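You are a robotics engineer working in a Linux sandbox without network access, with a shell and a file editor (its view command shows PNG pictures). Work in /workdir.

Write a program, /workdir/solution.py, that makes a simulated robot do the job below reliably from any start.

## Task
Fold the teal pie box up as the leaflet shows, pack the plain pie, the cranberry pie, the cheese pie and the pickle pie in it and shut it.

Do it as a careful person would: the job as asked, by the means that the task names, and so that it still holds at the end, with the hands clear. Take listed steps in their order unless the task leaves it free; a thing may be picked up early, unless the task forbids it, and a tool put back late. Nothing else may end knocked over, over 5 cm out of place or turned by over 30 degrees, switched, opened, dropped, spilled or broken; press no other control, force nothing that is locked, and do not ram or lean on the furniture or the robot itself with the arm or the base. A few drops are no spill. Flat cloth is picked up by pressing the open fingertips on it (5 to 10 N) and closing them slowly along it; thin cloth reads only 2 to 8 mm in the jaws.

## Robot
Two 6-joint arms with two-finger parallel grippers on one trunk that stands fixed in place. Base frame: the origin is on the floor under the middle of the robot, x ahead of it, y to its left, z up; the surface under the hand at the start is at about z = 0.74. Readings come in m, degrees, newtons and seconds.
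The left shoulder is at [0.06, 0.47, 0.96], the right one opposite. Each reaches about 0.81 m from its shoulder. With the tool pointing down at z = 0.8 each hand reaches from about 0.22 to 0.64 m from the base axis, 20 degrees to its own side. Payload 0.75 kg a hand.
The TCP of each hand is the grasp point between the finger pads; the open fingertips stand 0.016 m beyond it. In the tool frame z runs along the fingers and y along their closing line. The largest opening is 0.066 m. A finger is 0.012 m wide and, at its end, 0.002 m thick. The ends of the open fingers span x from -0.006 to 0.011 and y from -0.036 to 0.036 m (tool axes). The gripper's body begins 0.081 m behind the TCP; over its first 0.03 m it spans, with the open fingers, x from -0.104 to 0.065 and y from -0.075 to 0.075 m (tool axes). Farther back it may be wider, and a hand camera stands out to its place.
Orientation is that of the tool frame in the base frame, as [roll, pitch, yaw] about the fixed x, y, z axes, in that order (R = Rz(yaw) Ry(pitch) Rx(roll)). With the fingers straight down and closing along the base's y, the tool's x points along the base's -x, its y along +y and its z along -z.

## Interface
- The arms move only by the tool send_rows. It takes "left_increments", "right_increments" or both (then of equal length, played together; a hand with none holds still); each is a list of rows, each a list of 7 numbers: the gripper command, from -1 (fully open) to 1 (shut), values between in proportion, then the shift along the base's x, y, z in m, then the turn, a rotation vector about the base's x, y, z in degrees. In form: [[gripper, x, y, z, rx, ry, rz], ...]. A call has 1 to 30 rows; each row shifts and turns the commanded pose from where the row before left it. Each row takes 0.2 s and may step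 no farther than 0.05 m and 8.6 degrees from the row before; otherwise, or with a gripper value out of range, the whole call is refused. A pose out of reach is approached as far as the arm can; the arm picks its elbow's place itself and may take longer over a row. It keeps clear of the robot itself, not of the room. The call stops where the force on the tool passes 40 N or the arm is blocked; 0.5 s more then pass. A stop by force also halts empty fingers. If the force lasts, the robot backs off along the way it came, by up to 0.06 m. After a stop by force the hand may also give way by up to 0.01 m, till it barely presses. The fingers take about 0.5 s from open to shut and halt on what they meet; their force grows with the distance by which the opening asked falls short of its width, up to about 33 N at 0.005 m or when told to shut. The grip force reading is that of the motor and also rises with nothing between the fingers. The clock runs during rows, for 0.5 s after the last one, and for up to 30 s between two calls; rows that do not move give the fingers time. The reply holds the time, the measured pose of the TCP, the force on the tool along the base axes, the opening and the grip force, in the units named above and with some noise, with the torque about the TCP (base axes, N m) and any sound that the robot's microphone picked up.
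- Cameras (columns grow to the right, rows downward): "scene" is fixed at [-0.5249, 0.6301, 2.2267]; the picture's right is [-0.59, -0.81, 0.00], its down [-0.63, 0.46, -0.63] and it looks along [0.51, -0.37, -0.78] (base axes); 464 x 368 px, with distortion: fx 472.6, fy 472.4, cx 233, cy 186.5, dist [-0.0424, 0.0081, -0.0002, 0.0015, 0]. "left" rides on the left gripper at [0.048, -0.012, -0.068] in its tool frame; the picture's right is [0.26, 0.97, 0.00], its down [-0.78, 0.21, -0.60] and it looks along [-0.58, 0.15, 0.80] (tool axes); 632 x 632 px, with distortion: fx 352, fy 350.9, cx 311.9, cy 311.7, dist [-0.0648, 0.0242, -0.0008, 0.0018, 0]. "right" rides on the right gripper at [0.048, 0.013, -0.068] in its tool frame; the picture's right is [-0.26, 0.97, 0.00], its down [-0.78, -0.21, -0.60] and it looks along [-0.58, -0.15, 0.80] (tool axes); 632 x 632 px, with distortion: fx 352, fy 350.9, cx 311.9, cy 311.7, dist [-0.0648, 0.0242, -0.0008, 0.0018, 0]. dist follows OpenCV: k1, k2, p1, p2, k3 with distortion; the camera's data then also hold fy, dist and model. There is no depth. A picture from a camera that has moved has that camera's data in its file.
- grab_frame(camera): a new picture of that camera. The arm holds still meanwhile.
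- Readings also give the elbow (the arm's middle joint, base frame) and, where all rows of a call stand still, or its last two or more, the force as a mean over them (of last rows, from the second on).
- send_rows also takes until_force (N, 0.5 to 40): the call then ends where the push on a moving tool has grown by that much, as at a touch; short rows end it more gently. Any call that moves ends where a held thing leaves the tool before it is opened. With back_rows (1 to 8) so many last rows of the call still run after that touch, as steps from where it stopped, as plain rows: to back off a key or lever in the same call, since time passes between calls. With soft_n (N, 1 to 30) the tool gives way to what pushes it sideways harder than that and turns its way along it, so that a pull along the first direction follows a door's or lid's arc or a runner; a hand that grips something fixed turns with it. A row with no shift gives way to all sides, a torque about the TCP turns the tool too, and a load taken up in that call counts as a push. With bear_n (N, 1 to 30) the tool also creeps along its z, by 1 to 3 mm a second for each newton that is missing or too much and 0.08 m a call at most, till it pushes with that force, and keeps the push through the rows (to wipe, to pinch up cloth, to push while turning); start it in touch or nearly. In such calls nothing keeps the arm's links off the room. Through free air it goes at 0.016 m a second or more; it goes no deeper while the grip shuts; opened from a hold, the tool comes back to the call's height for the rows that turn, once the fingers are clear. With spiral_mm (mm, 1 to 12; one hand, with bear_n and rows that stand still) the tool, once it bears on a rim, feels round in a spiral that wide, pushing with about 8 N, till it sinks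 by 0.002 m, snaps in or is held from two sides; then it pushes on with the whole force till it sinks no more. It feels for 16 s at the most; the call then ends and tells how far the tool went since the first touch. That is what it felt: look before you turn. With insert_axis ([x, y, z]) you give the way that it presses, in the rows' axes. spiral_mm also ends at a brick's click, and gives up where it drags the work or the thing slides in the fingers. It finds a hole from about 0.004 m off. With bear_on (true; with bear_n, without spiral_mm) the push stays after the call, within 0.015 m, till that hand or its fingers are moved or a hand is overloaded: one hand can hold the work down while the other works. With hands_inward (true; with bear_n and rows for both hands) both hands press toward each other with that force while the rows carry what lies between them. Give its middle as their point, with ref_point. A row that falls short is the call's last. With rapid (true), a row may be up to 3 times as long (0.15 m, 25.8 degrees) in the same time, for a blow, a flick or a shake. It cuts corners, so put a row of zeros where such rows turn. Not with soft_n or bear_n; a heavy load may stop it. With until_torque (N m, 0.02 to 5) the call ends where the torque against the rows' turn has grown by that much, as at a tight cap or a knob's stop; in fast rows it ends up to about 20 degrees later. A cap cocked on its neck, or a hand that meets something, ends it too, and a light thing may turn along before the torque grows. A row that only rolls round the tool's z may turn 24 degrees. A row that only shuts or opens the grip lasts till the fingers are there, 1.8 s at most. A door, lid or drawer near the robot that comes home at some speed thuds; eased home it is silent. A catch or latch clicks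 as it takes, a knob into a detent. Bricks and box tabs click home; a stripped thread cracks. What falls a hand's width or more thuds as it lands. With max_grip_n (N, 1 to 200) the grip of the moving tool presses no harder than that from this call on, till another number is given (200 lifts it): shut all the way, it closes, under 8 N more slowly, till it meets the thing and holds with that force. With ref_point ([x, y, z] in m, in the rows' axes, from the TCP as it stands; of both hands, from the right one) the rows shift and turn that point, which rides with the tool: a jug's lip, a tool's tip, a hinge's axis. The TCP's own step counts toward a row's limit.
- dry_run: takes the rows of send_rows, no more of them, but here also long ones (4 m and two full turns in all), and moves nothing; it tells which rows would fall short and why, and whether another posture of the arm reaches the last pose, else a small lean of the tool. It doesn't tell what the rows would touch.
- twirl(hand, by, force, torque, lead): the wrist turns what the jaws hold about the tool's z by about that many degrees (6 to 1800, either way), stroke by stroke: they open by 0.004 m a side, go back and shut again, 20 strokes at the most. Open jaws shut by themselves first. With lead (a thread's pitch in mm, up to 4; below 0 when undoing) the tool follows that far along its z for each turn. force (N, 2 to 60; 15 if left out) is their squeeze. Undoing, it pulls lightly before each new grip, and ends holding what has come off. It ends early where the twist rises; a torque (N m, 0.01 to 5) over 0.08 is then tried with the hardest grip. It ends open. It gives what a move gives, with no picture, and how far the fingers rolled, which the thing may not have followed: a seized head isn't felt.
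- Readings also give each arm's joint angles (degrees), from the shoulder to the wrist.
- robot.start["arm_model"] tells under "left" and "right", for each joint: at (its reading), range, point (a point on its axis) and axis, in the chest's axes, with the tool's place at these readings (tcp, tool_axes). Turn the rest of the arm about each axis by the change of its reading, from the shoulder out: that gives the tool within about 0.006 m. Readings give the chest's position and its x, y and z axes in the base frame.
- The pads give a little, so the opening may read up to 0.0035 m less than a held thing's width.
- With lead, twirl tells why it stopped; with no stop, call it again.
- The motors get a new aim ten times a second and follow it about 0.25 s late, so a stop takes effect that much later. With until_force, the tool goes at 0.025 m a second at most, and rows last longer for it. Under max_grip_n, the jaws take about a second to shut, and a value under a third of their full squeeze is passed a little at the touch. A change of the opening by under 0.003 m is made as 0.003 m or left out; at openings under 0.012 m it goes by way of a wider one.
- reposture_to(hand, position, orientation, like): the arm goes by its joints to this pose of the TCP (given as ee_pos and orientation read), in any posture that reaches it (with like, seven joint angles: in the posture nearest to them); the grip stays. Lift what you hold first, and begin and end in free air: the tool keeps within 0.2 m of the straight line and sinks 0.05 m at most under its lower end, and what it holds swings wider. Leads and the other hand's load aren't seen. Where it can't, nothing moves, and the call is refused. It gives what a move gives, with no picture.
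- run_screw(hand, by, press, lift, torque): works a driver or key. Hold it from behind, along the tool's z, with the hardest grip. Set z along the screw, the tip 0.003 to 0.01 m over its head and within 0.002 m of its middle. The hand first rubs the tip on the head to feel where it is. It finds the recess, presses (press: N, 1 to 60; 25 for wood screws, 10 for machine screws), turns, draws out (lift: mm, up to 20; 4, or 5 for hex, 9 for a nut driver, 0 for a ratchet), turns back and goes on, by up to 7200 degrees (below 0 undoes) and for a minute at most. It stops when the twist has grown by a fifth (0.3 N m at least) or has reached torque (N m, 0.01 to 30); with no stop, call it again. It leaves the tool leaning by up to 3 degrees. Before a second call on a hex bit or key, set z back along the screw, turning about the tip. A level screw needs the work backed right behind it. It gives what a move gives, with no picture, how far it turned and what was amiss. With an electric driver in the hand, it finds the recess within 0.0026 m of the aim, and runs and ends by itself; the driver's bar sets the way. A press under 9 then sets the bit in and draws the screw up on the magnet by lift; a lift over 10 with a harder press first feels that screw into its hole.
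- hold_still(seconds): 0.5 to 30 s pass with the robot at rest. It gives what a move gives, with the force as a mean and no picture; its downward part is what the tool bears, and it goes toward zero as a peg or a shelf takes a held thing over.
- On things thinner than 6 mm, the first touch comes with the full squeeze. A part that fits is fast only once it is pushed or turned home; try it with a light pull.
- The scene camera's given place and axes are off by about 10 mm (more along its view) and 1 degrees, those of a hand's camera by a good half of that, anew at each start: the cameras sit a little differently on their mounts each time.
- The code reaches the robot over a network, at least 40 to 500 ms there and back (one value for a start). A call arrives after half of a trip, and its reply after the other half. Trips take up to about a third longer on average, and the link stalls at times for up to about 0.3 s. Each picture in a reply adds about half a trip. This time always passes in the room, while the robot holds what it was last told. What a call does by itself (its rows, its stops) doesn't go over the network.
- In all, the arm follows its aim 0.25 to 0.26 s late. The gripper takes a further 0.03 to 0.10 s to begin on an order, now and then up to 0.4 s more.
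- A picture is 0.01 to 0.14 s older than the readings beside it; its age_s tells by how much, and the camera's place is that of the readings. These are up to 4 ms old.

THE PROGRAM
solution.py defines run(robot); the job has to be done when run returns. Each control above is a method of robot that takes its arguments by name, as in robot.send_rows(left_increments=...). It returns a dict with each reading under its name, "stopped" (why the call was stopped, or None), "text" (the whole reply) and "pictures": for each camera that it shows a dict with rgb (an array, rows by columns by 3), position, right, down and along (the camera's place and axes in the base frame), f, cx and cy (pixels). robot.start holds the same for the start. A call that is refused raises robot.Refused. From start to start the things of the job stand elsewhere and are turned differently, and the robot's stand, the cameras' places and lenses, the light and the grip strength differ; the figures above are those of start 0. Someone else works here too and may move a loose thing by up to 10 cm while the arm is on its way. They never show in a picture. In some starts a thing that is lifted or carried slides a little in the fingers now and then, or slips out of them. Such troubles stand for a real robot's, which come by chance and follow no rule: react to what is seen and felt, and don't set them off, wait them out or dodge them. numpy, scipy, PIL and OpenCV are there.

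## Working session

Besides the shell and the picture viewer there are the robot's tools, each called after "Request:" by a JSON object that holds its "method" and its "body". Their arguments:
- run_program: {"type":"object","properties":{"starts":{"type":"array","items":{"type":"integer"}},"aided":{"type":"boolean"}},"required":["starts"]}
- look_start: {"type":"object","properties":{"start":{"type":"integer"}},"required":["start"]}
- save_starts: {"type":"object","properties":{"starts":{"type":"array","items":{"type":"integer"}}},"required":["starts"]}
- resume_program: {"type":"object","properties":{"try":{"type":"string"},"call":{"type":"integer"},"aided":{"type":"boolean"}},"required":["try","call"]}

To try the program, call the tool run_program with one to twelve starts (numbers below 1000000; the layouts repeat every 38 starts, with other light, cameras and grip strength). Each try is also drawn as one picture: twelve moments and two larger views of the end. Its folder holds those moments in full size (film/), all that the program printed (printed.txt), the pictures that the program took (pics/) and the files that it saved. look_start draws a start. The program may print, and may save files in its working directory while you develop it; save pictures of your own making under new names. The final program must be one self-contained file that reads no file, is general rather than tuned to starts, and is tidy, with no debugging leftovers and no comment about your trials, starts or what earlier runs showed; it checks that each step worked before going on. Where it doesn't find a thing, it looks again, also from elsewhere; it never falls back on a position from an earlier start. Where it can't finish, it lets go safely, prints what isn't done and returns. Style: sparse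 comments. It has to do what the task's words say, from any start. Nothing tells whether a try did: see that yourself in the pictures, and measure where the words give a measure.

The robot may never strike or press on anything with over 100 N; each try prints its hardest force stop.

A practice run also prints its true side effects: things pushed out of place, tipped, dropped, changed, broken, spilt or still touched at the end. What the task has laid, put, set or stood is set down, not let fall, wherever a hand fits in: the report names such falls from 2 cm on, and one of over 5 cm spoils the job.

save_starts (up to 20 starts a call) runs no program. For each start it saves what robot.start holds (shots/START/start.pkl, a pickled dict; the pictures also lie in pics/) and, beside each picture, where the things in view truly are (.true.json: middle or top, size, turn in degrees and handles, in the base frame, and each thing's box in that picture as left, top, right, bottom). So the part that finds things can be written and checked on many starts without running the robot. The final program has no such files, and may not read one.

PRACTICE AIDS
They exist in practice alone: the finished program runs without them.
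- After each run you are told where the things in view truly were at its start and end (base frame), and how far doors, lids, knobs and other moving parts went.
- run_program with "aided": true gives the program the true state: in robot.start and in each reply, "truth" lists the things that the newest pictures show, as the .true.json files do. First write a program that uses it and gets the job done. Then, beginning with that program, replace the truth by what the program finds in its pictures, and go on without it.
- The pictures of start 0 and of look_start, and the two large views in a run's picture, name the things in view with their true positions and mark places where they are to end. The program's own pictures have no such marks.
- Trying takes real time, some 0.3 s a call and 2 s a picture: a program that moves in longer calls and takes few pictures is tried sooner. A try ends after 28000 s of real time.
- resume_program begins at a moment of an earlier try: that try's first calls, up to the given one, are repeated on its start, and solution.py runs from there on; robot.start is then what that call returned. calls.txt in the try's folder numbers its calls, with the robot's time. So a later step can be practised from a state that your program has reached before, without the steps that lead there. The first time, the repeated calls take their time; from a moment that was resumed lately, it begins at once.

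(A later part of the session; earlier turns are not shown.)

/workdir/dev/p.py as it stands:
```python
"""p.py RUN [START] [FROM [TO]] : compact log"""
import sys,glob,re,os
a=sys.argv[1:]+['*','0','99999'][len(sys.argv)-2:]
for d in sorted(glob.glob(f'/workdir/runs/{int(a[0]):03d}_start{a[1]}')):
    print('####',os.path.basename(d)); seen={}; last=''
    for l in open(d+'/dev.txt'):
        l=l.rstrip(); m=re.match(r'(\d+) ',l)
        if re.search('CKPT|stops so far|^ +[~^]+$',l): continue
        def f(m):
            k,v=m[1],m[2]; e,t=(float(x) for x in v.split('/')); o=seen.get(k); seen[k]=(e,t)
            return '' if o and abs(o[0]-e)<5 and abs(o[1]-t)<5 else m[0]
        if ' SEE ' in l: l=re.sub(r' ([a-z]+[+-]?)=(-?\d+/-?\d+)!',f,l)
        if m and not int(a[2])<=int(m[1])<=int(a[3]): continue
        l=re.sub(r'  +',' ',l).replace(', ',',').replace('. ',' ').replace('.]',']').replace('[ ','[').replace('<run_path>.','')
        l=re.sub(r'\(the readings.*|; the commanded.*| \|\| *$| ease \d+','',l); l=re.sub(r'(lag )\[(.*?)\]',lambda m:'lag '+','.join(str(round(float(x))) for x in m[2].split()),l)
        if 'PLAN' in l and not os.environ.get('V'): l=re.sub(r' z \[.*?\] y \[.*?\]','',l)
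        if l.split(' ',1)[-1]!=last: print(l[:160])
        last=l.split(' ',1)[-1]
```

```bash
cd /workdir; python3 dev/p.py 59 2; python3 dev/p.py 59 12
```

```text
#### 059_start2
41 == the side+ wall is not up
41 SLIDE 2 to [415,60] 32
53 SEE l [430,59] 26 || box=428,60,26
53 PLAN 1.56 l-1 at [119,113,21] hold [-30,104]
61 moved r [2.1 3.5] 0.1
74 drive True lag 5,1,-4 side+=35 bear+=34 box=427,59,26
77 SEE l [429,57] 26 side+=13/14 fear+=1/nan bear+=15/14
77 PLAN 1.59 l+1 at [122,60,26] hold [-45,48]
102 peak side+=99 bear+=13 box=426,57,26 lag -37,-1,-18
107 SEE l [426,55] 27 side+=79/79 fear+=-5/nan bear+=-2/-2 || box=425,57,26
107 PLAN 0.89 l-1 at [88,65,56] hold [-45,48]
124 peak side+=159 fear+=-72 bear+=-72 box=424,57,26 lag 3,3,-7
131 SEE l [426,56] 27 side+=96/96 fear+=-47/-45 bear+=-44/-45
131 == the side- wall is not up
131 PLAN 1.40 r-1 at [-119,110,21] hold [28,109]
149 drive True lag -13,1,-13 side-=45 bear-=36
152 SEE r [428,58] 27 bear+=0/-45! side-=24/25 fear-=0/0 bear-=14/15
152 PLAN 2.36 r+1 at [-116,52,27] hold [16,75]
173 peak side-=148 fear-=-33 bear-=-34 front=1 box=427,58,27 lag -3,-4,-6
182 SEE r [432,59] 27 side-=90/92 fear-=-33/-32 bear-=-26/-32!
182 == the fear+ ear is not in
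182 SLIDE 2 to [400,80] -8
194 SEE l [422,66] 4 fear+=-0/-45! || front=0 box=422,67,4
194 PLAN 1.84 r-1 at [77,-127,34] hold [1,92]
205 peak lag 0,0,-1
211 SEE r [425,69] 4 fear+=-47/nan
211 SLIDE 2 to [400,60] -16
223 SEE l [414,56] -10 || box=411,56,-11
223 PLAN 1.42 r+1 at [108,-114,37] hold [-2,90]
233 peak side+=92 fear+=139 lag -5,0,0
237 SEE r [413,57] -11 fear+=86/83 || side+=90
237 == the fear- ear is not in
237 PLAN 0.96 r-1 at [-105,-115,35] hold [-2,90]
243 peak side-=91 fear-=138 lag 2,0,0
247 SEE r [412,59] -10 fear-=82/82 || side-=84
247 == the front wall is not locked
247 PLAN 1.13 r-1 at [3,-175,21] hold [4,28]
265 drive True lag 11,-12,-2 box=412,55,-11
272 SEE r [414,58] -11 front=-0/0 ridge=-0/-0 inner=-0/0 bear-=-0/-32!
272 PLAN 1.07 r-1 at [3,-175,21] hold [4,28]
285 drive True lag 12,-13,-2 ridge=18 inner=-1
292 SEE r [414,58] -11 front=2/0 ridge=2/18! inner=12/-1!
292 PLAN 1.07 r-1 at [6,-172,26] hold [-1,33]
310 peak side+=88 fear-=89 fear+=89 front=84 ridge=33 inner=6 box=413,54,-11 lag 2,-2,-1
318 SEE r [415,58] -10 front=48/47 inner=19/2! || fear-=82 fear+=85 box=412,54,-11
318 PLAN 0.94 r-1 at [-3,-177,67] hold [0,56]
339 ! stopped in row 2 (right hand): the held thing left the tool
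356 SEE r [413,59] -10 front=91/90 ridge=92/70! inner=98/107! fear-=80/90! || side-=90 side+=90 fear-=90 fear+=90 box=413,55,-10
356 == the bear+ ear is not in
356 PLAN 1.24 l-1 at [81,138,33] hold [0,-26]
367 peak inner=106 lag 0,3,-1
371 SEE l [414,54] -10 bear+=-44/-45 || box=412,55,-10
371 PLAN 1.39 l-1 at [111,111,33] hold [0,-26]
376 peak bear+=140 inner=105 lag -1,2,0
381 SEE l [414,54] -10 bear+=83/84 || front=89
381 == the bear- ear is not in
381 PLAN 0.86 l+1 at [-79,134,34] hold [0,-26]
386 peak bear-=-33 front=80 ridge=56 inner=74 box=412,54,-10 lag 3,4,1
390 SEE l [413,54] -10 front=89/80! ridge=92/56! inner=98/74! bear-=-32/-33
390 PLAN 1.03 l+1 at [-104,119,31] hold [0,-26]
395 peak bear-=140 inner=73 lag 2,0,1
399 SEE l [413,54] -10 bear-=82/83
399 == the back wall is not up
399 PLAN 0.79 l+1 at [3,336,22] hold [0,0]
419 drive True lag -1,3,-2 fear-=87 front=52 inner=64 lid=43 flap=3 box=411,52,-10
425 SEE l [413,52] -10 front=89/52! inner=98/64! back=2/-0 lid=9/nan flap=3/1 || fear+=87 box=410,52,-10
425 PLAN 1.33 l+0 at [-1,332,48] hold [-1,-16]
430 RECOVER Astray: the carton is not where it was
435 SEE l [413,52] -10 back=1/-0 lid=10/11 flap=3/1 || box=410,51,-10
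435 PLAN 1.33 l+0 at [-1,331,49] hold [-1,-16]
438 moved r [0.1 -13.4] -0.7
440 moved l [0.1 11.2] 0.4 fear-=88 fear+=88 ridge=51 inner=72
445 peak front=53 ridge=49 inner=74 back=91 lid=26 flap=-14 box=411,50,-11/1 lag -1,2,-3
451 SEE l [411,49] -11 front=83/52! ridge=92/49! inner=98/74! back=44/43 lid=14/nan flap=2/nan || bear-=87 bear+=87 front=52 box=409,49,-11
451 == the lid's wing+ is not folded in
451 SLIDE 2 to [400,40] 0
451 SLIDE 1 to [400,40] 0
451 RECOVER Astray: no way to reach the carton
457 SEE l [411,50] -10 inner=98/64! back=43/43 lid=15/15 wing+=1/0 || inner=64 flap=0 box=409,48,-11
457 SLIDE 2 to [400,40] 0
457 SLIDE 1 to [400,40] 0
457 RECOVER Astray: no way to reach the carton
464 SEE l [411,50] -11 back=43/43 lid=15/15 wing+=0/0
464 SLIDE 2 to [400,40] 0
464 SLIDE 1 to [400,40] 0
464 RECOVER Astray: no way to reach the carton
470 SEE l [410,49] -10 back=42/43 lid=15/15 wing+=0/0
470 SLIDE 2 to [400,80] 8
470 SLIDE 2 to [400,40] 0
470 SLIDE 1 to [400,80] 8
474 moved l [1.8 4.4] -0.5 ridge=52
481 SEE l [398,76] -11 || bear-=86 bear+=86 front=51 inner=63 back=40 lid=16 box=395,75,-12
481 SLIDE 2 to [400,40] 0
481 SLIDE 1 to [400,40] 0
491 SEE l [400,38] -11 || back=39 box=398,37,-11
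491 SLIDE 2 to [400,40] 0
491 SLIDE 1 to [400,40] 0
491 RECOVER Astray: no way to reach the carton
496 SEE l [400,38] -11 back=38/39 lid=16/16 wing+=1/0
496 SLIDE 2 to [400,40] 0
496 SLIDE 1 to [400,40] 0
496 RECOVER Astray: no way to reach the carton
501 SEE l [400,38] -11 back=38/39 lid=16/16 wing+=1/0
501 SLIDE 2 to [400,0] 8
501 SLIDE 2 to [400,40] 0
501 SLIDE 1 to [400,0] 8
512 SEE l [405,0] -10 || back=38 box=403,1,-11
512 SLIDE 2 to [400,0] 8
512 SLIDE 2 to [400,40] 0
512 SLIDE 1 to [400,0] 8
512 SLIDE 1 to [400,40] 0
522 SEE l [399,38] -11 fear+=96/88! || fear-=87 box=397,37,-11
522 SLIDE 2 to [400,0] 8
522 SLIDE 2 to [400,80] 8
522 SLIDE 2 to [400,40] 0
522 SLIDE 1 to [400,0] 8
532 SEE l [404,3] -10 fear+=102/88! || box=402,2,-10
532 RECOVER Astray: no way to reach the carton
538 SEE l [404,3] -10 back=37/38 lid=17/16 wing+=1/0
538 FAILED folding the wings Trouble("the lid's wing+ is not folded in")
542 END lid=16 box=402,2,-10 real 1971
#### 059_start12
46 == the side+ wall is not up
46 SLIDE 2 to [355,60] 24
57 SEE l [371,64] 19 || box=364,67,20
57 PLAN 1.30 l-1 at [120,116,21] hold [-31,105]
72 drive False lag 42,15,4 box=364,66,20
75 SEE l [370,60] 19 side+=-0/0 fear+=0/nan bear+=-0/-0 || box=363,65,20
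75 PLAN 0.66 l-1 at [121,114,23] hold [-31,105]
88 drive True lag 5,-2,-4 side+=39 bear+=31
91 SEE l [369,60] 20 side+=15/16 fear+=0/nan bear+=12/13
91 PLAN 1.37 l+1 at [120,61,26] hold [-42,45]
115 peak side+=100 bear+=12 box=360,64,21 lag -33,-6,-11
122 SEE l [365,58] 20 side+=61/62 fear+=-0/nan bear+=10/10 || box=359,64,21
122 PLAN 0.74 l+1 at [98,61,52] hold [-42,45]
125 moved l [-0.7 -4.4] -0.0
135 ! stopped in row 4 (right hand): the force on the tool passed its limit at 40 N 
135 RECOVER Astray: stopped in row 4 (right hand): the force on the tool passed its limit at 40 N 
144 SEE l [364,61] 21 side+=68/68 fear+=-1/-0 bear+=-1/-1 || fear-=1 box=358,63,22
144 PLAN 1.25 l-1 at [95,66,55] hold [-42,45]
161 peak side+=145 fear+=-21 bear+=-21 box=358,64,22 lag 4,0,-2
170 SEE l [363,60] 22 side+=93/94 fear+=-39/nan bear+=-37/-38 || box=357,64,22
170 == the side- wall is not up
170 SLIDE 2 to [415,20] 24
180 ! stopped in row 7 (left hand): the force on the tool passed its limit at 40 N 
180 RECOVER Astray: stopped in row 7 (left hand): the force on the tool passed its limit at 40 N 
190 SEE l [374,53] 23 side-=1/0 fear-=2/1 bear-=-0/0 || fear+=-38 box=368,56,23
190 SLIDE 2 to [415,20] 24
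199 ! stopped in row 7 (left hand): the force on the tool passed its limit at 40 N 
199 RECOVER Astray: stopped in row 7 (left hand): the force on the tool passed its limit at 40 N 
209 SEE l [381,48] 23 side-=1/0 fear-=2/1 bear-=0/0 || box=375,51,24
209 SLIDE 2 to [415,60] 24
222 SEE l [411,56] 24 || box=407,60,25
222 PLAN 1.54 r-1 at [-118,108,20] hold [27,110]
242 drive True lag -1,-1,-1 side-=49 bear-=26 box=408,60,25
248 SEE r [415,55] 24 bear+=0/-38! side-=23/23 fear-=1/1 bear-=12/12
248 PLAN 2.37 r+1 at [-118,0,30] hold [43,50]
268 peak side-=145 fear-=-24 bear-=-25 box=413,61,26 lag -2,-2,-2
273 SEE r [420,57] 25 fear+=-0/-38! side-=88/89 fear-=-20/nan bear-=-19/-19 || box=413,62,26
273 == the fear+ ear is not in
273 SLIDE 2 to [355,40] 0
287 SEE l [396,45] 14 || side-=82 fear-=-20 box=390,49,15
287 PLAN 1.58 r+1 at [76,-137,31] hold [1,93]
296 peak side+=93 box=391,48,15 lag 0,-2,-2
300 SEE r [394,43] 14 fear+=-38/-38
300 SLIDE 2 to [355,40] 0
313 SEE l [388,42] 10 || box=383,46,11
313 PLAN 1.96 r-1 at [106,-111,35] hold [1,91]
321 peak side+=91 fear+=138 box=383,45,11 lag -3,2,-1
325 SEE r [388,43] 10 fear+=82/82 || side+=88
325 == the fear- ear is not in
325 PLAN 0.95 r-1 at [-101,-121,33] hold [1,91]
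331 peak side-=87 fear-=140 lag 2,-1,0
335 SEE r [388,42] 10 fear-=83/83 || side-=81
335 == the front wall is not locked
335 PLAN 0.81 r-1 at [3,-175,23] hold [2,27]
348 drive False lag 15,-27,-1
358 SEE r [388,42] 10 front=0/0 ridge=-1/-0 inner=-1/-0 || box=383,44,11
358 PLAN 0.70 r-1 at [3,-175,20] hold [2,27]
371 drive True lag 1,-11,-3 front=2 ridge=73 inner=13
378 SEE r [389,42] 10 front=5/1 ridge=19/36! inner=11/-0! bear-=0/-19!
378 PLAN 0.73 r-1 at [2,-167,44] hold [2,35]
396 peak side+=87 fear-=85 fear+=87 front=70 ridge=65 inner=7 box=384,44,11 lag 1,-2,-3
404 SEE r [390,40] 10 front=33/31 inner=17/1! || fear-=83 fear+=82
404 PLAN 0.47 r-1 at [2,-140,82] hold [2,35]
417 peak side+=86 fear-=93 fear+=89 front=88 ridge=49 inner=3 lag 2,-3,0
427 SEE r [390,40] 10 front=49/49 ridge=32/36 inner=5/2 || fear-=83 fear+=84
427 PLAN 0.89 r+1 at [3,-162,76] hold [2,55]
447 ! stopped in row 2 (right hand): the held thing left the tool
462 SEE r [389,42] 10 front=88/90 ridge=84/70! inner=22/108! || side-=90 side+=91 box=382,45,11
462 PLAN 1.03 r+1 at [3,-87,61] hold [1,56]
486 ! stopped in row 2 (left hand): the force on the tool passed its limit at 40 N 
486 RECOVER Astray: stopped in row 2 (left hand): the force on the tool passed its limit at 40 N 
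498 SEE l [388,41] 10 front=57/52! ridge=91/57! inner=24/62! fear-=79/86! || side-=89 fear-=86 fear+=88 box=381,47,11
498 PLAN 0.93 r+1 at [3,-106,65] hold [5,53]
517 SEE r [389,41] 10 front=54/52 ridge=73/53! inner=42/63! || box=382,46,11
517 PLAN 1.02 r+1 at [3,-110,67] hold [1,56]
536 SEE r [389,42] 11 front=53/52
536 PLAN 0.64 r+1 at [3,-110,66] hold [1,56]
549 SEE r [390,43] 11 front=54/52 ridge=80/58! inner=38/63! || fear-=87 box=383,47,12
549 FAILED locking the front wall Trouble('the front wall is not locked')
555 END box=383,48,12 real 1847
```

```bash
cd /workdir && wc -l src/*.py
```

```text
   156 src/10_geometry.py
   119 src/20_carton.py
   195 src/30_vision.py
   104 src/35_find.py
   134 src/36_things.py
   109 src/38_room.py
   253 src/40_rig.py
   215 src/50_survey.py
    62 src/55_watch.py
   357 src/60_stroke.py
   254 src/70_fold.py
   102 src/75_lid.py
    88 src/77_pies.py
    93 src/80_close.py
   176 src/90_job.py
  2417 total
```

```bash
cd /workdir && cat src/10_geometry.py src/20_carton.py src/38_room.py
```

```text
"""Folds the teal pie box, packs the four pies and shuts the lid.

Lengths are in mm and angles in degrees unless a name says otherwise. Poses are 4x4 matrices.
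The box frame has its origin on the table under the middle of the floor panel and y towards the lid.
"""
import copy
import re
from collections import namedtuple
from itertools import islice, product

import cv2
import numpy as np
from scipy.ndimage import map_coordinates
from scipy.optimize import linear_sum_assignment
from scipy.spatial.transform import Rotation

TABLE = 740.0
HANDS = ("left", "right")
X, Y, Z = np.eye(3)


class Trouble(Exception):
    """A step did not work and could not be mended."""


class Astray(Trouble):
    """A move was cut short, or things are not as expected: the step has to be begun anew."""


def vec(*a):
    return np.array(a, float)


def unit(v):
    v = np.asarray(v, float)
    return v / (np.linalg.norm(v, axis=-1, keepdims=True) + 1e-12)


def sin(a):
    return np.sin(np.radians(a))


def cos(a):
    return np.cos(np.radians(a))


def atan(y, x):
    return np.degrees(np.arctan2(y, x))


def lattice(*axes):
    return np.stack(np.meshgrid(*axes, indexing="ij"), -1).reshape(-1, len(axes))


def wrap(a):
    return (a + 180.0) % 360.0 - 180.0


def rot(v):
    return cv2.Rodrigues(np.radians(np.asarray(v, float)))[0]


def rotvec(R):
    return Rotation.from_matrix(R[:3, :3]).as_rotvec(degrees=True)


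def pose(p=(0, 0, 0), R=np.eye(3)):
    T = np.eye(4)
    T[:3, :3], T[:3, 3] = R, p
    return T


def inv(T):
    return pose(-T[:3, :3].T @ T[:3, 3], T[:3, :3].T)


def apply(T, p):
    return np.asarray(p, float) @ T[:3, :3].T + T[:3, 3]


def about(point, v):
    R = rot(v)
    return pose(point - R @ point, R)


def nudge(d):
    return pose(d[:3], rot(d[3:]))


def blend(A, B, t):
    return pose(A[:3, 3] * (1 - t) + B[:3, 3] * t, rot(rotvec(B[:3, :3] @ A[:3, :3].T) * t) @ A[:3, :3])


def aim(along, x_hint):
    """The tool orientation whose fingers point along a direction, with its x as near as can be to x_hint."""
    z = unit(along)
    y = unit(np.cross(z, x_hint))
    return np.stack([np.cross(y, z), y, z], 1)


def slant(heading, tilt):
    return vec(sin(tilt) * cos(heading), sin(tilt) * sin(heading), -cos(tilt))


# ---------------------------------------------------------------- arm kinematics

SHOULDER = {"left": vec(60, 470, 960), "right": vec(60, -470, 960)}
JOINT_SIGN = {"left": vec(-1, 1, 1, -1, 1, -1), "right": np.ones(6)}
JOINT_LOW, JOINT_HIGH = vec(-175, -104, 2, -175, -105, -175), vec(175, 70, 178, 175, 126, 175)
JOINT_AXES = (Z, Y, Y, Z, Y, Z)
LINKS = (vec(0, 0, 0), vec(0, 0, 0), vec(59.55, 0, 300), vec(0, 0, 200), vec(0, 0, 100), vec(0, 0, 104.7))
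FLANGE_TO_TCP = 95.0
UPPER_ARM, FOREARM, WRIST_TO_TCP = float(np.hypot(59.55, 300)), 300.0, 199.7


def chain(hand, q):
    """The frames of the six joints and of the TCP."""
    T, frames = pose(SHOULDER[hand]), []
    for link, axis, angle in zip(LINKS, JOINT_AXES, q):
        T = T @ pose(link, rot(axis * angle))
        frames.append(T)
    return frames + [T @ pose(Z * FLANGE_TO_TCP)]


def forward(hand, q):
    return chain(hand, q)[-1]


def jacobian(hand, q):
    """TCP shift (mm) and turn (rad) for each joint's turn (rad)."""
    frames = chain(hand, q)
    axes = np.array([T[:3, :3] @ a for T, a in zip(frames, JOINT_AXES)])
    arms = frames[-1][:3, 3] - np.array([T[:3, 3] for T in frames[:6]])
    return np.vstack([np.cross(axes, arms).T, axes.T])


def inverse(hand, T, near=None):
    """Joint angles for a TCP pose, limits not applied; with near, the wrist posture closest to it."""
    w = T[:3, 3] - WRIST_TO_TCP * T[:3, 2] - SHOULDER[hand]
    d = min(np.linalg.norm(w), UPPER_ARM + FOREARM - 1e-6)
    bend = np.degrees(np.arccos(np.clip((d * d - UPPER_ARM ** 2 - FOREARM ** 2) / (2 * UPPER_ARM * FOREARM), -1, 1)))
    offset = atan(59.55, 300)
    q1 = atan(w[1], w[0])
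    q2 = atan(np.hypot(w[0], w[1]), w[2]) - atan(FOREARM * sin(bend), UPPER_ARM + FOREARM * cos(bend)) - offset
    q3 = bend + offset
    W = (rot(Z * q1) @ rot(Y * (q2 + q3))).T @ T[:3, :3]
    q = vec(q1, q2, q3, atan(W[1, 2], W[0, 2]), atan(np.hypot(W[0, 2], W[1, 2]), W[2, 2]), atan(W[2, 1], -W[2, 0]))
    if near is None:
        return q
    options = [near + wrap(o - near) for o in (q, q * [1, 1, 1, 1, -1, 1] + [0, 0, 0, 180, 0, 180])]
    return min(options, key=lambda o: np.abs(o - near).sum())


def joint_margin(q):
    """Degrees left before a joint limit or the stretched elbow."""
    return min((q - JOINT_LOW).min(), (JOINT_HIGH - q).min(), q[2] - 24.0)
# ---------------------------------------------------------------- the carton

CARD = 2.7


def _mirrored(half):
    return half + [(-x, y) for x, y in reversed(half)]


# name: parent, a point on the crease, the axis that folds it up, outline in the flat blank
PANELS = {
    "floor": (None, (0, 0), Z, _mirrored([(86.5, -91.5), (86.5, 91.5)])),
    "front": ("floor", (0, -91.6), -X, _mirrored([(88.3, -136.7), (88.3, -100), (86.5, -91.5)])),
    "ridge": ("front", (0, -136.7), -X, _mirrored([(84.1, -143.5), (84.4, -136.7)])),
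    "inner": ("ridge", (0, -143.5), -X, _mirrored([(81.6, -185.3), (84.1, -143.5)])),
    "back": ("floor", (0, 91.5), X, _mirrored([(86.5, 91.5), (86.5, 136.4)])),
    "lid": ("back", (0, 136.4), X, _mirrored([(82.1, 136.4), (82.1, 309.6)])),
    "flap": ("lid", (0, 309.6), X, _mirrored([(77, 309.6), (65, 346.2)])),
}
SIGN = {1: "+", -1: "-"}
for _s, _n in SIGN.items():
    for _name, _parent, _pivot, _axis, _outline in (
        ("side", "floor", (86.5, 0), -_s * Y, [(86.5, -88.3), (131.85, -88.3), (131.85, 88.3), (86.5, 88.3)]),
        ("fear", "side" + _n, (110, -88.3), -X, [(90.5, -145.6), (120, -145.6), (130.1, -126), (130.1, -88.3), (90.5, -88.3)]),
        ("bear", "side" + _n, (110, 88.3), X, [(90.2, 88.3), (129.8, 88.3), (129.8, 121.5), (120, 141.8), (90.2, 141.8)]),
        ("wing", "lid", (82.1, 223), -_s * Y,
         [(82.1, 143.5), (89, 145.3), (96, 149.6), (105, 159), (118.7, 183), (118.7, 290), (82.1, 303)]),
        ("tab", "inner", (48, -185.3), Z, [(31.5, -188.3), (64, -188.3), (65.5, -185.3), (30, -185.3)]),
    ):
        PANELS[_name + _n] = (_parent, (_s * _pivot[0], _pivot[1]), _axis, [(_s * x, y) for x, y in _outline][::_s])
NAMES = list(PANELS)
CREASES = [n for n in NAMES if n != "floor" and not n.startswith("tab")]
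OUTLINES = [np.array(PANELS[n][3], float) for n in NAMES]


def _moves(crease, name):
    return name is not None and (name == crease or _moves(crease, PANELS[name][0]))


MOVED_BY = np.array([[_moves(c, n) for c in CREASES] for n in NAMES])


def _edge_samples(step=3.5):
    points, normals, owner = [], [], []
    for i, outline in enumerate(OUTLINES):
        for a, b in zip(outline, np.roll(outline, -1, 0)):
            length = np.linalg.norm(b - a)
            for t in np.linspace(2, length - 2, max(int(length / step), 1)) if length > 6 else ():
                points.append([*(a + (b - a) * t / length), 0])
                normals.append(vec(b[1] - a[1], a[0] - b[0], 0) / length)
                owner.append(i)
    return np.array(points), np.array(normals), np.array(owner)


EDGE_POINTS, EDGE_NORMALS, EDGE_OWNER = _edge_samples()
EDGE_LINES = [np.c_[n := unit((np.roll(o, -1, 0) - o)[:, ::-1] * [1, -1]), -(n * o).sum(1)] for o in OUTLINES]
EDGE_CUT = ~np.any([((EDGE_POINTS + EDGE_NORMALS)[:, :2] @ k[:, :2].T + k[:, 2] < 0).all(1) for k in EDGE_LINES], 0)


class Carton:
    """Where the box lies and how far each crease is folded."""

    def __init__(self, x, y, yaw, angles=None):
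        self.T = pose((x, y, TABLE), rot(Z * yaw))
        self.angles = dict.fromkeys(CREASES, 0.0) | (angles or {})
        self.shape = None

    def bent(self, angles=None):
        twin = Carton(0, 0, 0, self.angles | (angles or {}))
        twin.T = self.T.copy()
        return twin

    def moved(self, T):
        twin = self.bent()
        twin.T = T
        return twin

    @property
    def yaw(self):
        return atan(self.T[1, 0], self.T[0, 0])

    def at(self, *p):
        return apply(self.T, vec(*p))

    def way(self, *v):
        return self.T[:3, :3] @ vec(*v)

    def frames(self):
        """For each panel, the map from the flat blank's mid-plane to the room."""
        if self.shape is None:
            self.shape = {}
            for name, (parent, pivot, axis, _) in PANELS.items():
                self.shape[name] = pose(Z * CARD / 2) if parent is None else \
                    self.shape[parent] @ about(vec(*pivot, 0), axis * self.angles.get(name, 0.0))
        return {name: self.T @ T for name, T in self.shape.items()}

    def lying(self):
        """The panels that lie on the table."""
        return [name for (name, T), outline in zip(self.frames().items(), OUTLINES)
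                if (outline @ T[2, :2] + T[2, 3]).max() < TABLE + 9]

    def outline(self):
        """Points along the edges of all panels."""
        F = np.array(list(self.frames().values()))[EDGE_OWNER[::3]]
        return np.einsum("nij,nj->ni", F[:, :3, :3], EDGE_POINTS[::3]) + F[:, :3, 3]

    def point(self, name, x, y, z=0.0):
        return apply(self.frames()[name], vec(x, y, z))


def first_hit(frames, origin, rays):
    """How far along each ray the nearest panel lies; inf for none."""
    best = np.full(len(rays), np.inf)
    for T, lines in zip(frames, EDGE_LINES):
        o, d = (origin - T[:3, 3]) @ T[:3, :3], T[:3, :3].T @ rays.T
        t = (vec(CARD / 2, -CARD / 2)[:, None] - o[2]) / np.where(np.abs(d[2]) < 1e-9, 1e-9, d[2])
        inside = ((lines[:, :2] @ d[:2])[:, None] * t + (lines[:, :2] @ o[:2] + lines[:, 2])[:, None, None] < 0).all(0)
        best = np.minimum(best, np.where(inside & (t > 0), t, np.inf).min(0))
    return best
# ---------------------------------------------------------------- keeping clear

def chains(hand, Q):
    """The frames of the joints and of the TCP for many sets of joint angles at once."""
    Q = np.atleast_2d(Q)
    T, frames = np.tile(pose(SHOULDER[hand]), (len(Q), 1, 1)), []
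    for j, (link, axis) in enumerate(zip(LINKS, JOINT_AXES)):
        a, b = (0, 1) if axis[2] else (2, 0)
        step = np.tile(pose(link), (len(Q), 1, 1))
        step[:, a, a] = step[:, b, b] = cos(Q[:, j])
        step[:, b, a], step[:, a, b] = sin(Q[:, j]), -sin(Q[:, j])
        T = T @ step
        frames.append(T)
    return np.stack(frames + [T @ pose(Z * FLANGE_TO_TCP)], 1)


def inverses(hand, T):
    """Joint angles for many TCP poses at once."""
    w = T[..., :3, 3] - WRIST_TO_TCP * T[..., :3, 2] - SHOULDER[hand]
    bend = np.degrees(np.arccos(np.clip(((w * w).sum(-1) - UPPER_ARM ** 2 - FOREARM ** 2) / (2 * UPPER_ARM * FOREARM), -1, 1)))
    q1, q3 = atan(w[..., 1], w[..., 0]), bend + atan(59.55, 300)
    q2 = atan(np.hypot(w[..., 0], w[..., 1]), w[..., 2]) - atan(FOREARM * sin(bend), UPPER_ARM + FOREARM * cos(bend)) - atan(59.55, 300)
    forearm = Rotation.from_euler("ZY", np.stack([q1, q2 + q3], -1).reshape(-1, 2), degrees=True).as_matrix()
    W = forearm.reshape(*q1.shape, 3, 3).swapaxes(-1, -2) @ T[..., :3, :3]
    return np.stack([q1, q2, q3, atan(W[..., 1, 2], W[..., 0, 2]), atan(np.hypot(W[..., 0, 2], W[..., 1, 2]), W[..., 2, 2]),
                     atan(W[..., 2, 1], -W[..., 2, 0])], -1)


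def poses(p, R):
    T = np.zeros((*np.broadcast_shapes(p.shape[:-1], R.shape[:-2]), 4, 4))
    T[..., :3, :3], T[..., :3, 3], T[..., 3, 3] = R, p, 1
    return T


def ease(Q):
    """Degrees left before a joint limit, the stretched elbow or the straight wrist."""
    return np.minimum(Q - vec(-175, -104, 24, -150, 15, -170), vec(175, 70, 178, 150, 126, 170) - Q).min(-1)


def finger_hull(depths):
    return np.array([(x, y, TIP_Z - d) for d in depths for x in (-1.7 - 0.362 * d, 7.9 + 0.206 * d)
                     for y in (0, TIP_THICK + 0.425 * min(d, 63))])


HULL, FINE_HULL = finger_hull((0, 5, 11, 17, 24, 32, 41, 51, 63, 78)), finger_hull(np.arange(0, 60, 0.7))


def finger_points(opening, fingers=(-1, 1), hull=HULL):
    """Points on the fingers' edges, in the tool frame."""
    return np.vstack([(hull + Y * opening / 2) * [1, s, 1] for s in fingers])


# frame, centre and radius of the balls that stand for the arm
BALLS = [(1, (0, 0, z), 42) for z in (0, 75, 150, 225, 300)] + [(2, (0, 0, z), 38) for z in (0, 55, 110, 165, 220, 260, 300)] + [
    (6, (0, 0, -165), 36), (6, (0, 0, -128), 38), (6, (-80, 0, -108), 26), (6, (-48, 0, -122), 24), (6, (44, 0, -98), 23),
    (6, (48, 0, -74), 12), (6, (-100, 0, -120), 17)] + [(6, (0, y, -101), 21) for y in (-57, -29, 0, 29, 57)] + [
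    (6, (x, y, -86), 5) for x in (-14, 14) for y in (-73, 73)] + [
    (6, (x, y, -88), 5) for x in (-99, -65, 62) for y in (-18, 18)]
BALL_FRAME, BALL_CENTRE, BALL_RADIUS = (np.array(c) for c in zip(*BALLS))
ON_HAND, BULKY = BALL_FRAME == 6, np.flatnonzero(BALL_RADIUS > 20)[9:]
COARSE = np.r_[3:len(BALLS), len(BALLS) + np.flatnonzero(np.tile(np.isin(TIP_Z - HULL[:, 2], (0, 24, 51, 78)), 2))]


def body(hand, Q, opening):
    """Centres and radii of the balls and finger points for each set of true joint angles."""
    tips = finger_points(opening)
    F = chains(hand, Q)[:, np.r_[BALL_FRAME, [6] * len(tips)]]
    return np.einsum("nkij,kj->nki", F[..., :3, :3], np.vstack([BALL_CENTRE, tips])) + F[..., :3, 3], \
        np.r_[BALL_RADIUS, np.zeros(len(tips))]


def block(T, low, high):
    """An obstacle: a box between two corners in the frame T."""
    low, high = vec(*low), vec(*high)
    return inv(T @ pose((low + high) / 2)), (high - low) / 2


def panel_blocks(carton, skip=()):
    return [block(T, (*outline.min(0), -CARD / 2), (*outline.max(0), CARD / 2))
            for (name, T), outline in zip(carton.frames().items(), OUTLINES) if name not in skip and name[:3] != "tab"]


def pie_block(top):
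    """An upright cylinder."""
    return pose(Z * PIE_HEIGHT / 2 - top), vec(PIE_RADIUS, PIE_HEIGHT / 2)


def gap_to_blocks(P, radius, blocks):
    gap = np.full(P.shape[:-1], np.inf)
    for T, half in blocks:
        p = np.abs(apply(T, P))
        d = (p if len(half) == 3 else np.stack([np.hypot(p[..., 0], p[..., 1]), p[..., 2]], -1)) - half
        gap = np.minimum(gap, np.linalg.norm(np.maximum(d, 0), axis=-1) + np.minimum(d.max(-1), 0))
    return gap - radius


def gap_between(P, radius, others, other_radius):
    d2 = (P * P).sum(-1)[..., None] + (others * others).sum(-1) - 2 * P @ others.T
    return (np.sqrt(np.maximum(d2, 0)) - other_radius).min(-1) - radius


PLATFORM = block(np.eye(4), (-400, -700, 0), (177, 700, 840))


def gap_to_self(hand, Q, opening):
    """For each set of joint commands, the gap to the platform and the arm's own base, into which the robot will not go."""
    P, radius = body(hand, Q, opening)
    base = np.linalg.norm(P[:, 12:] - SHOULDER[hand], axis=-1) - radius[12:] - 105
    return np.minimum(gap_to_blocks(P[:, 2:], radius[2:], [PLATFORM]).min(1), base.min(1))
```

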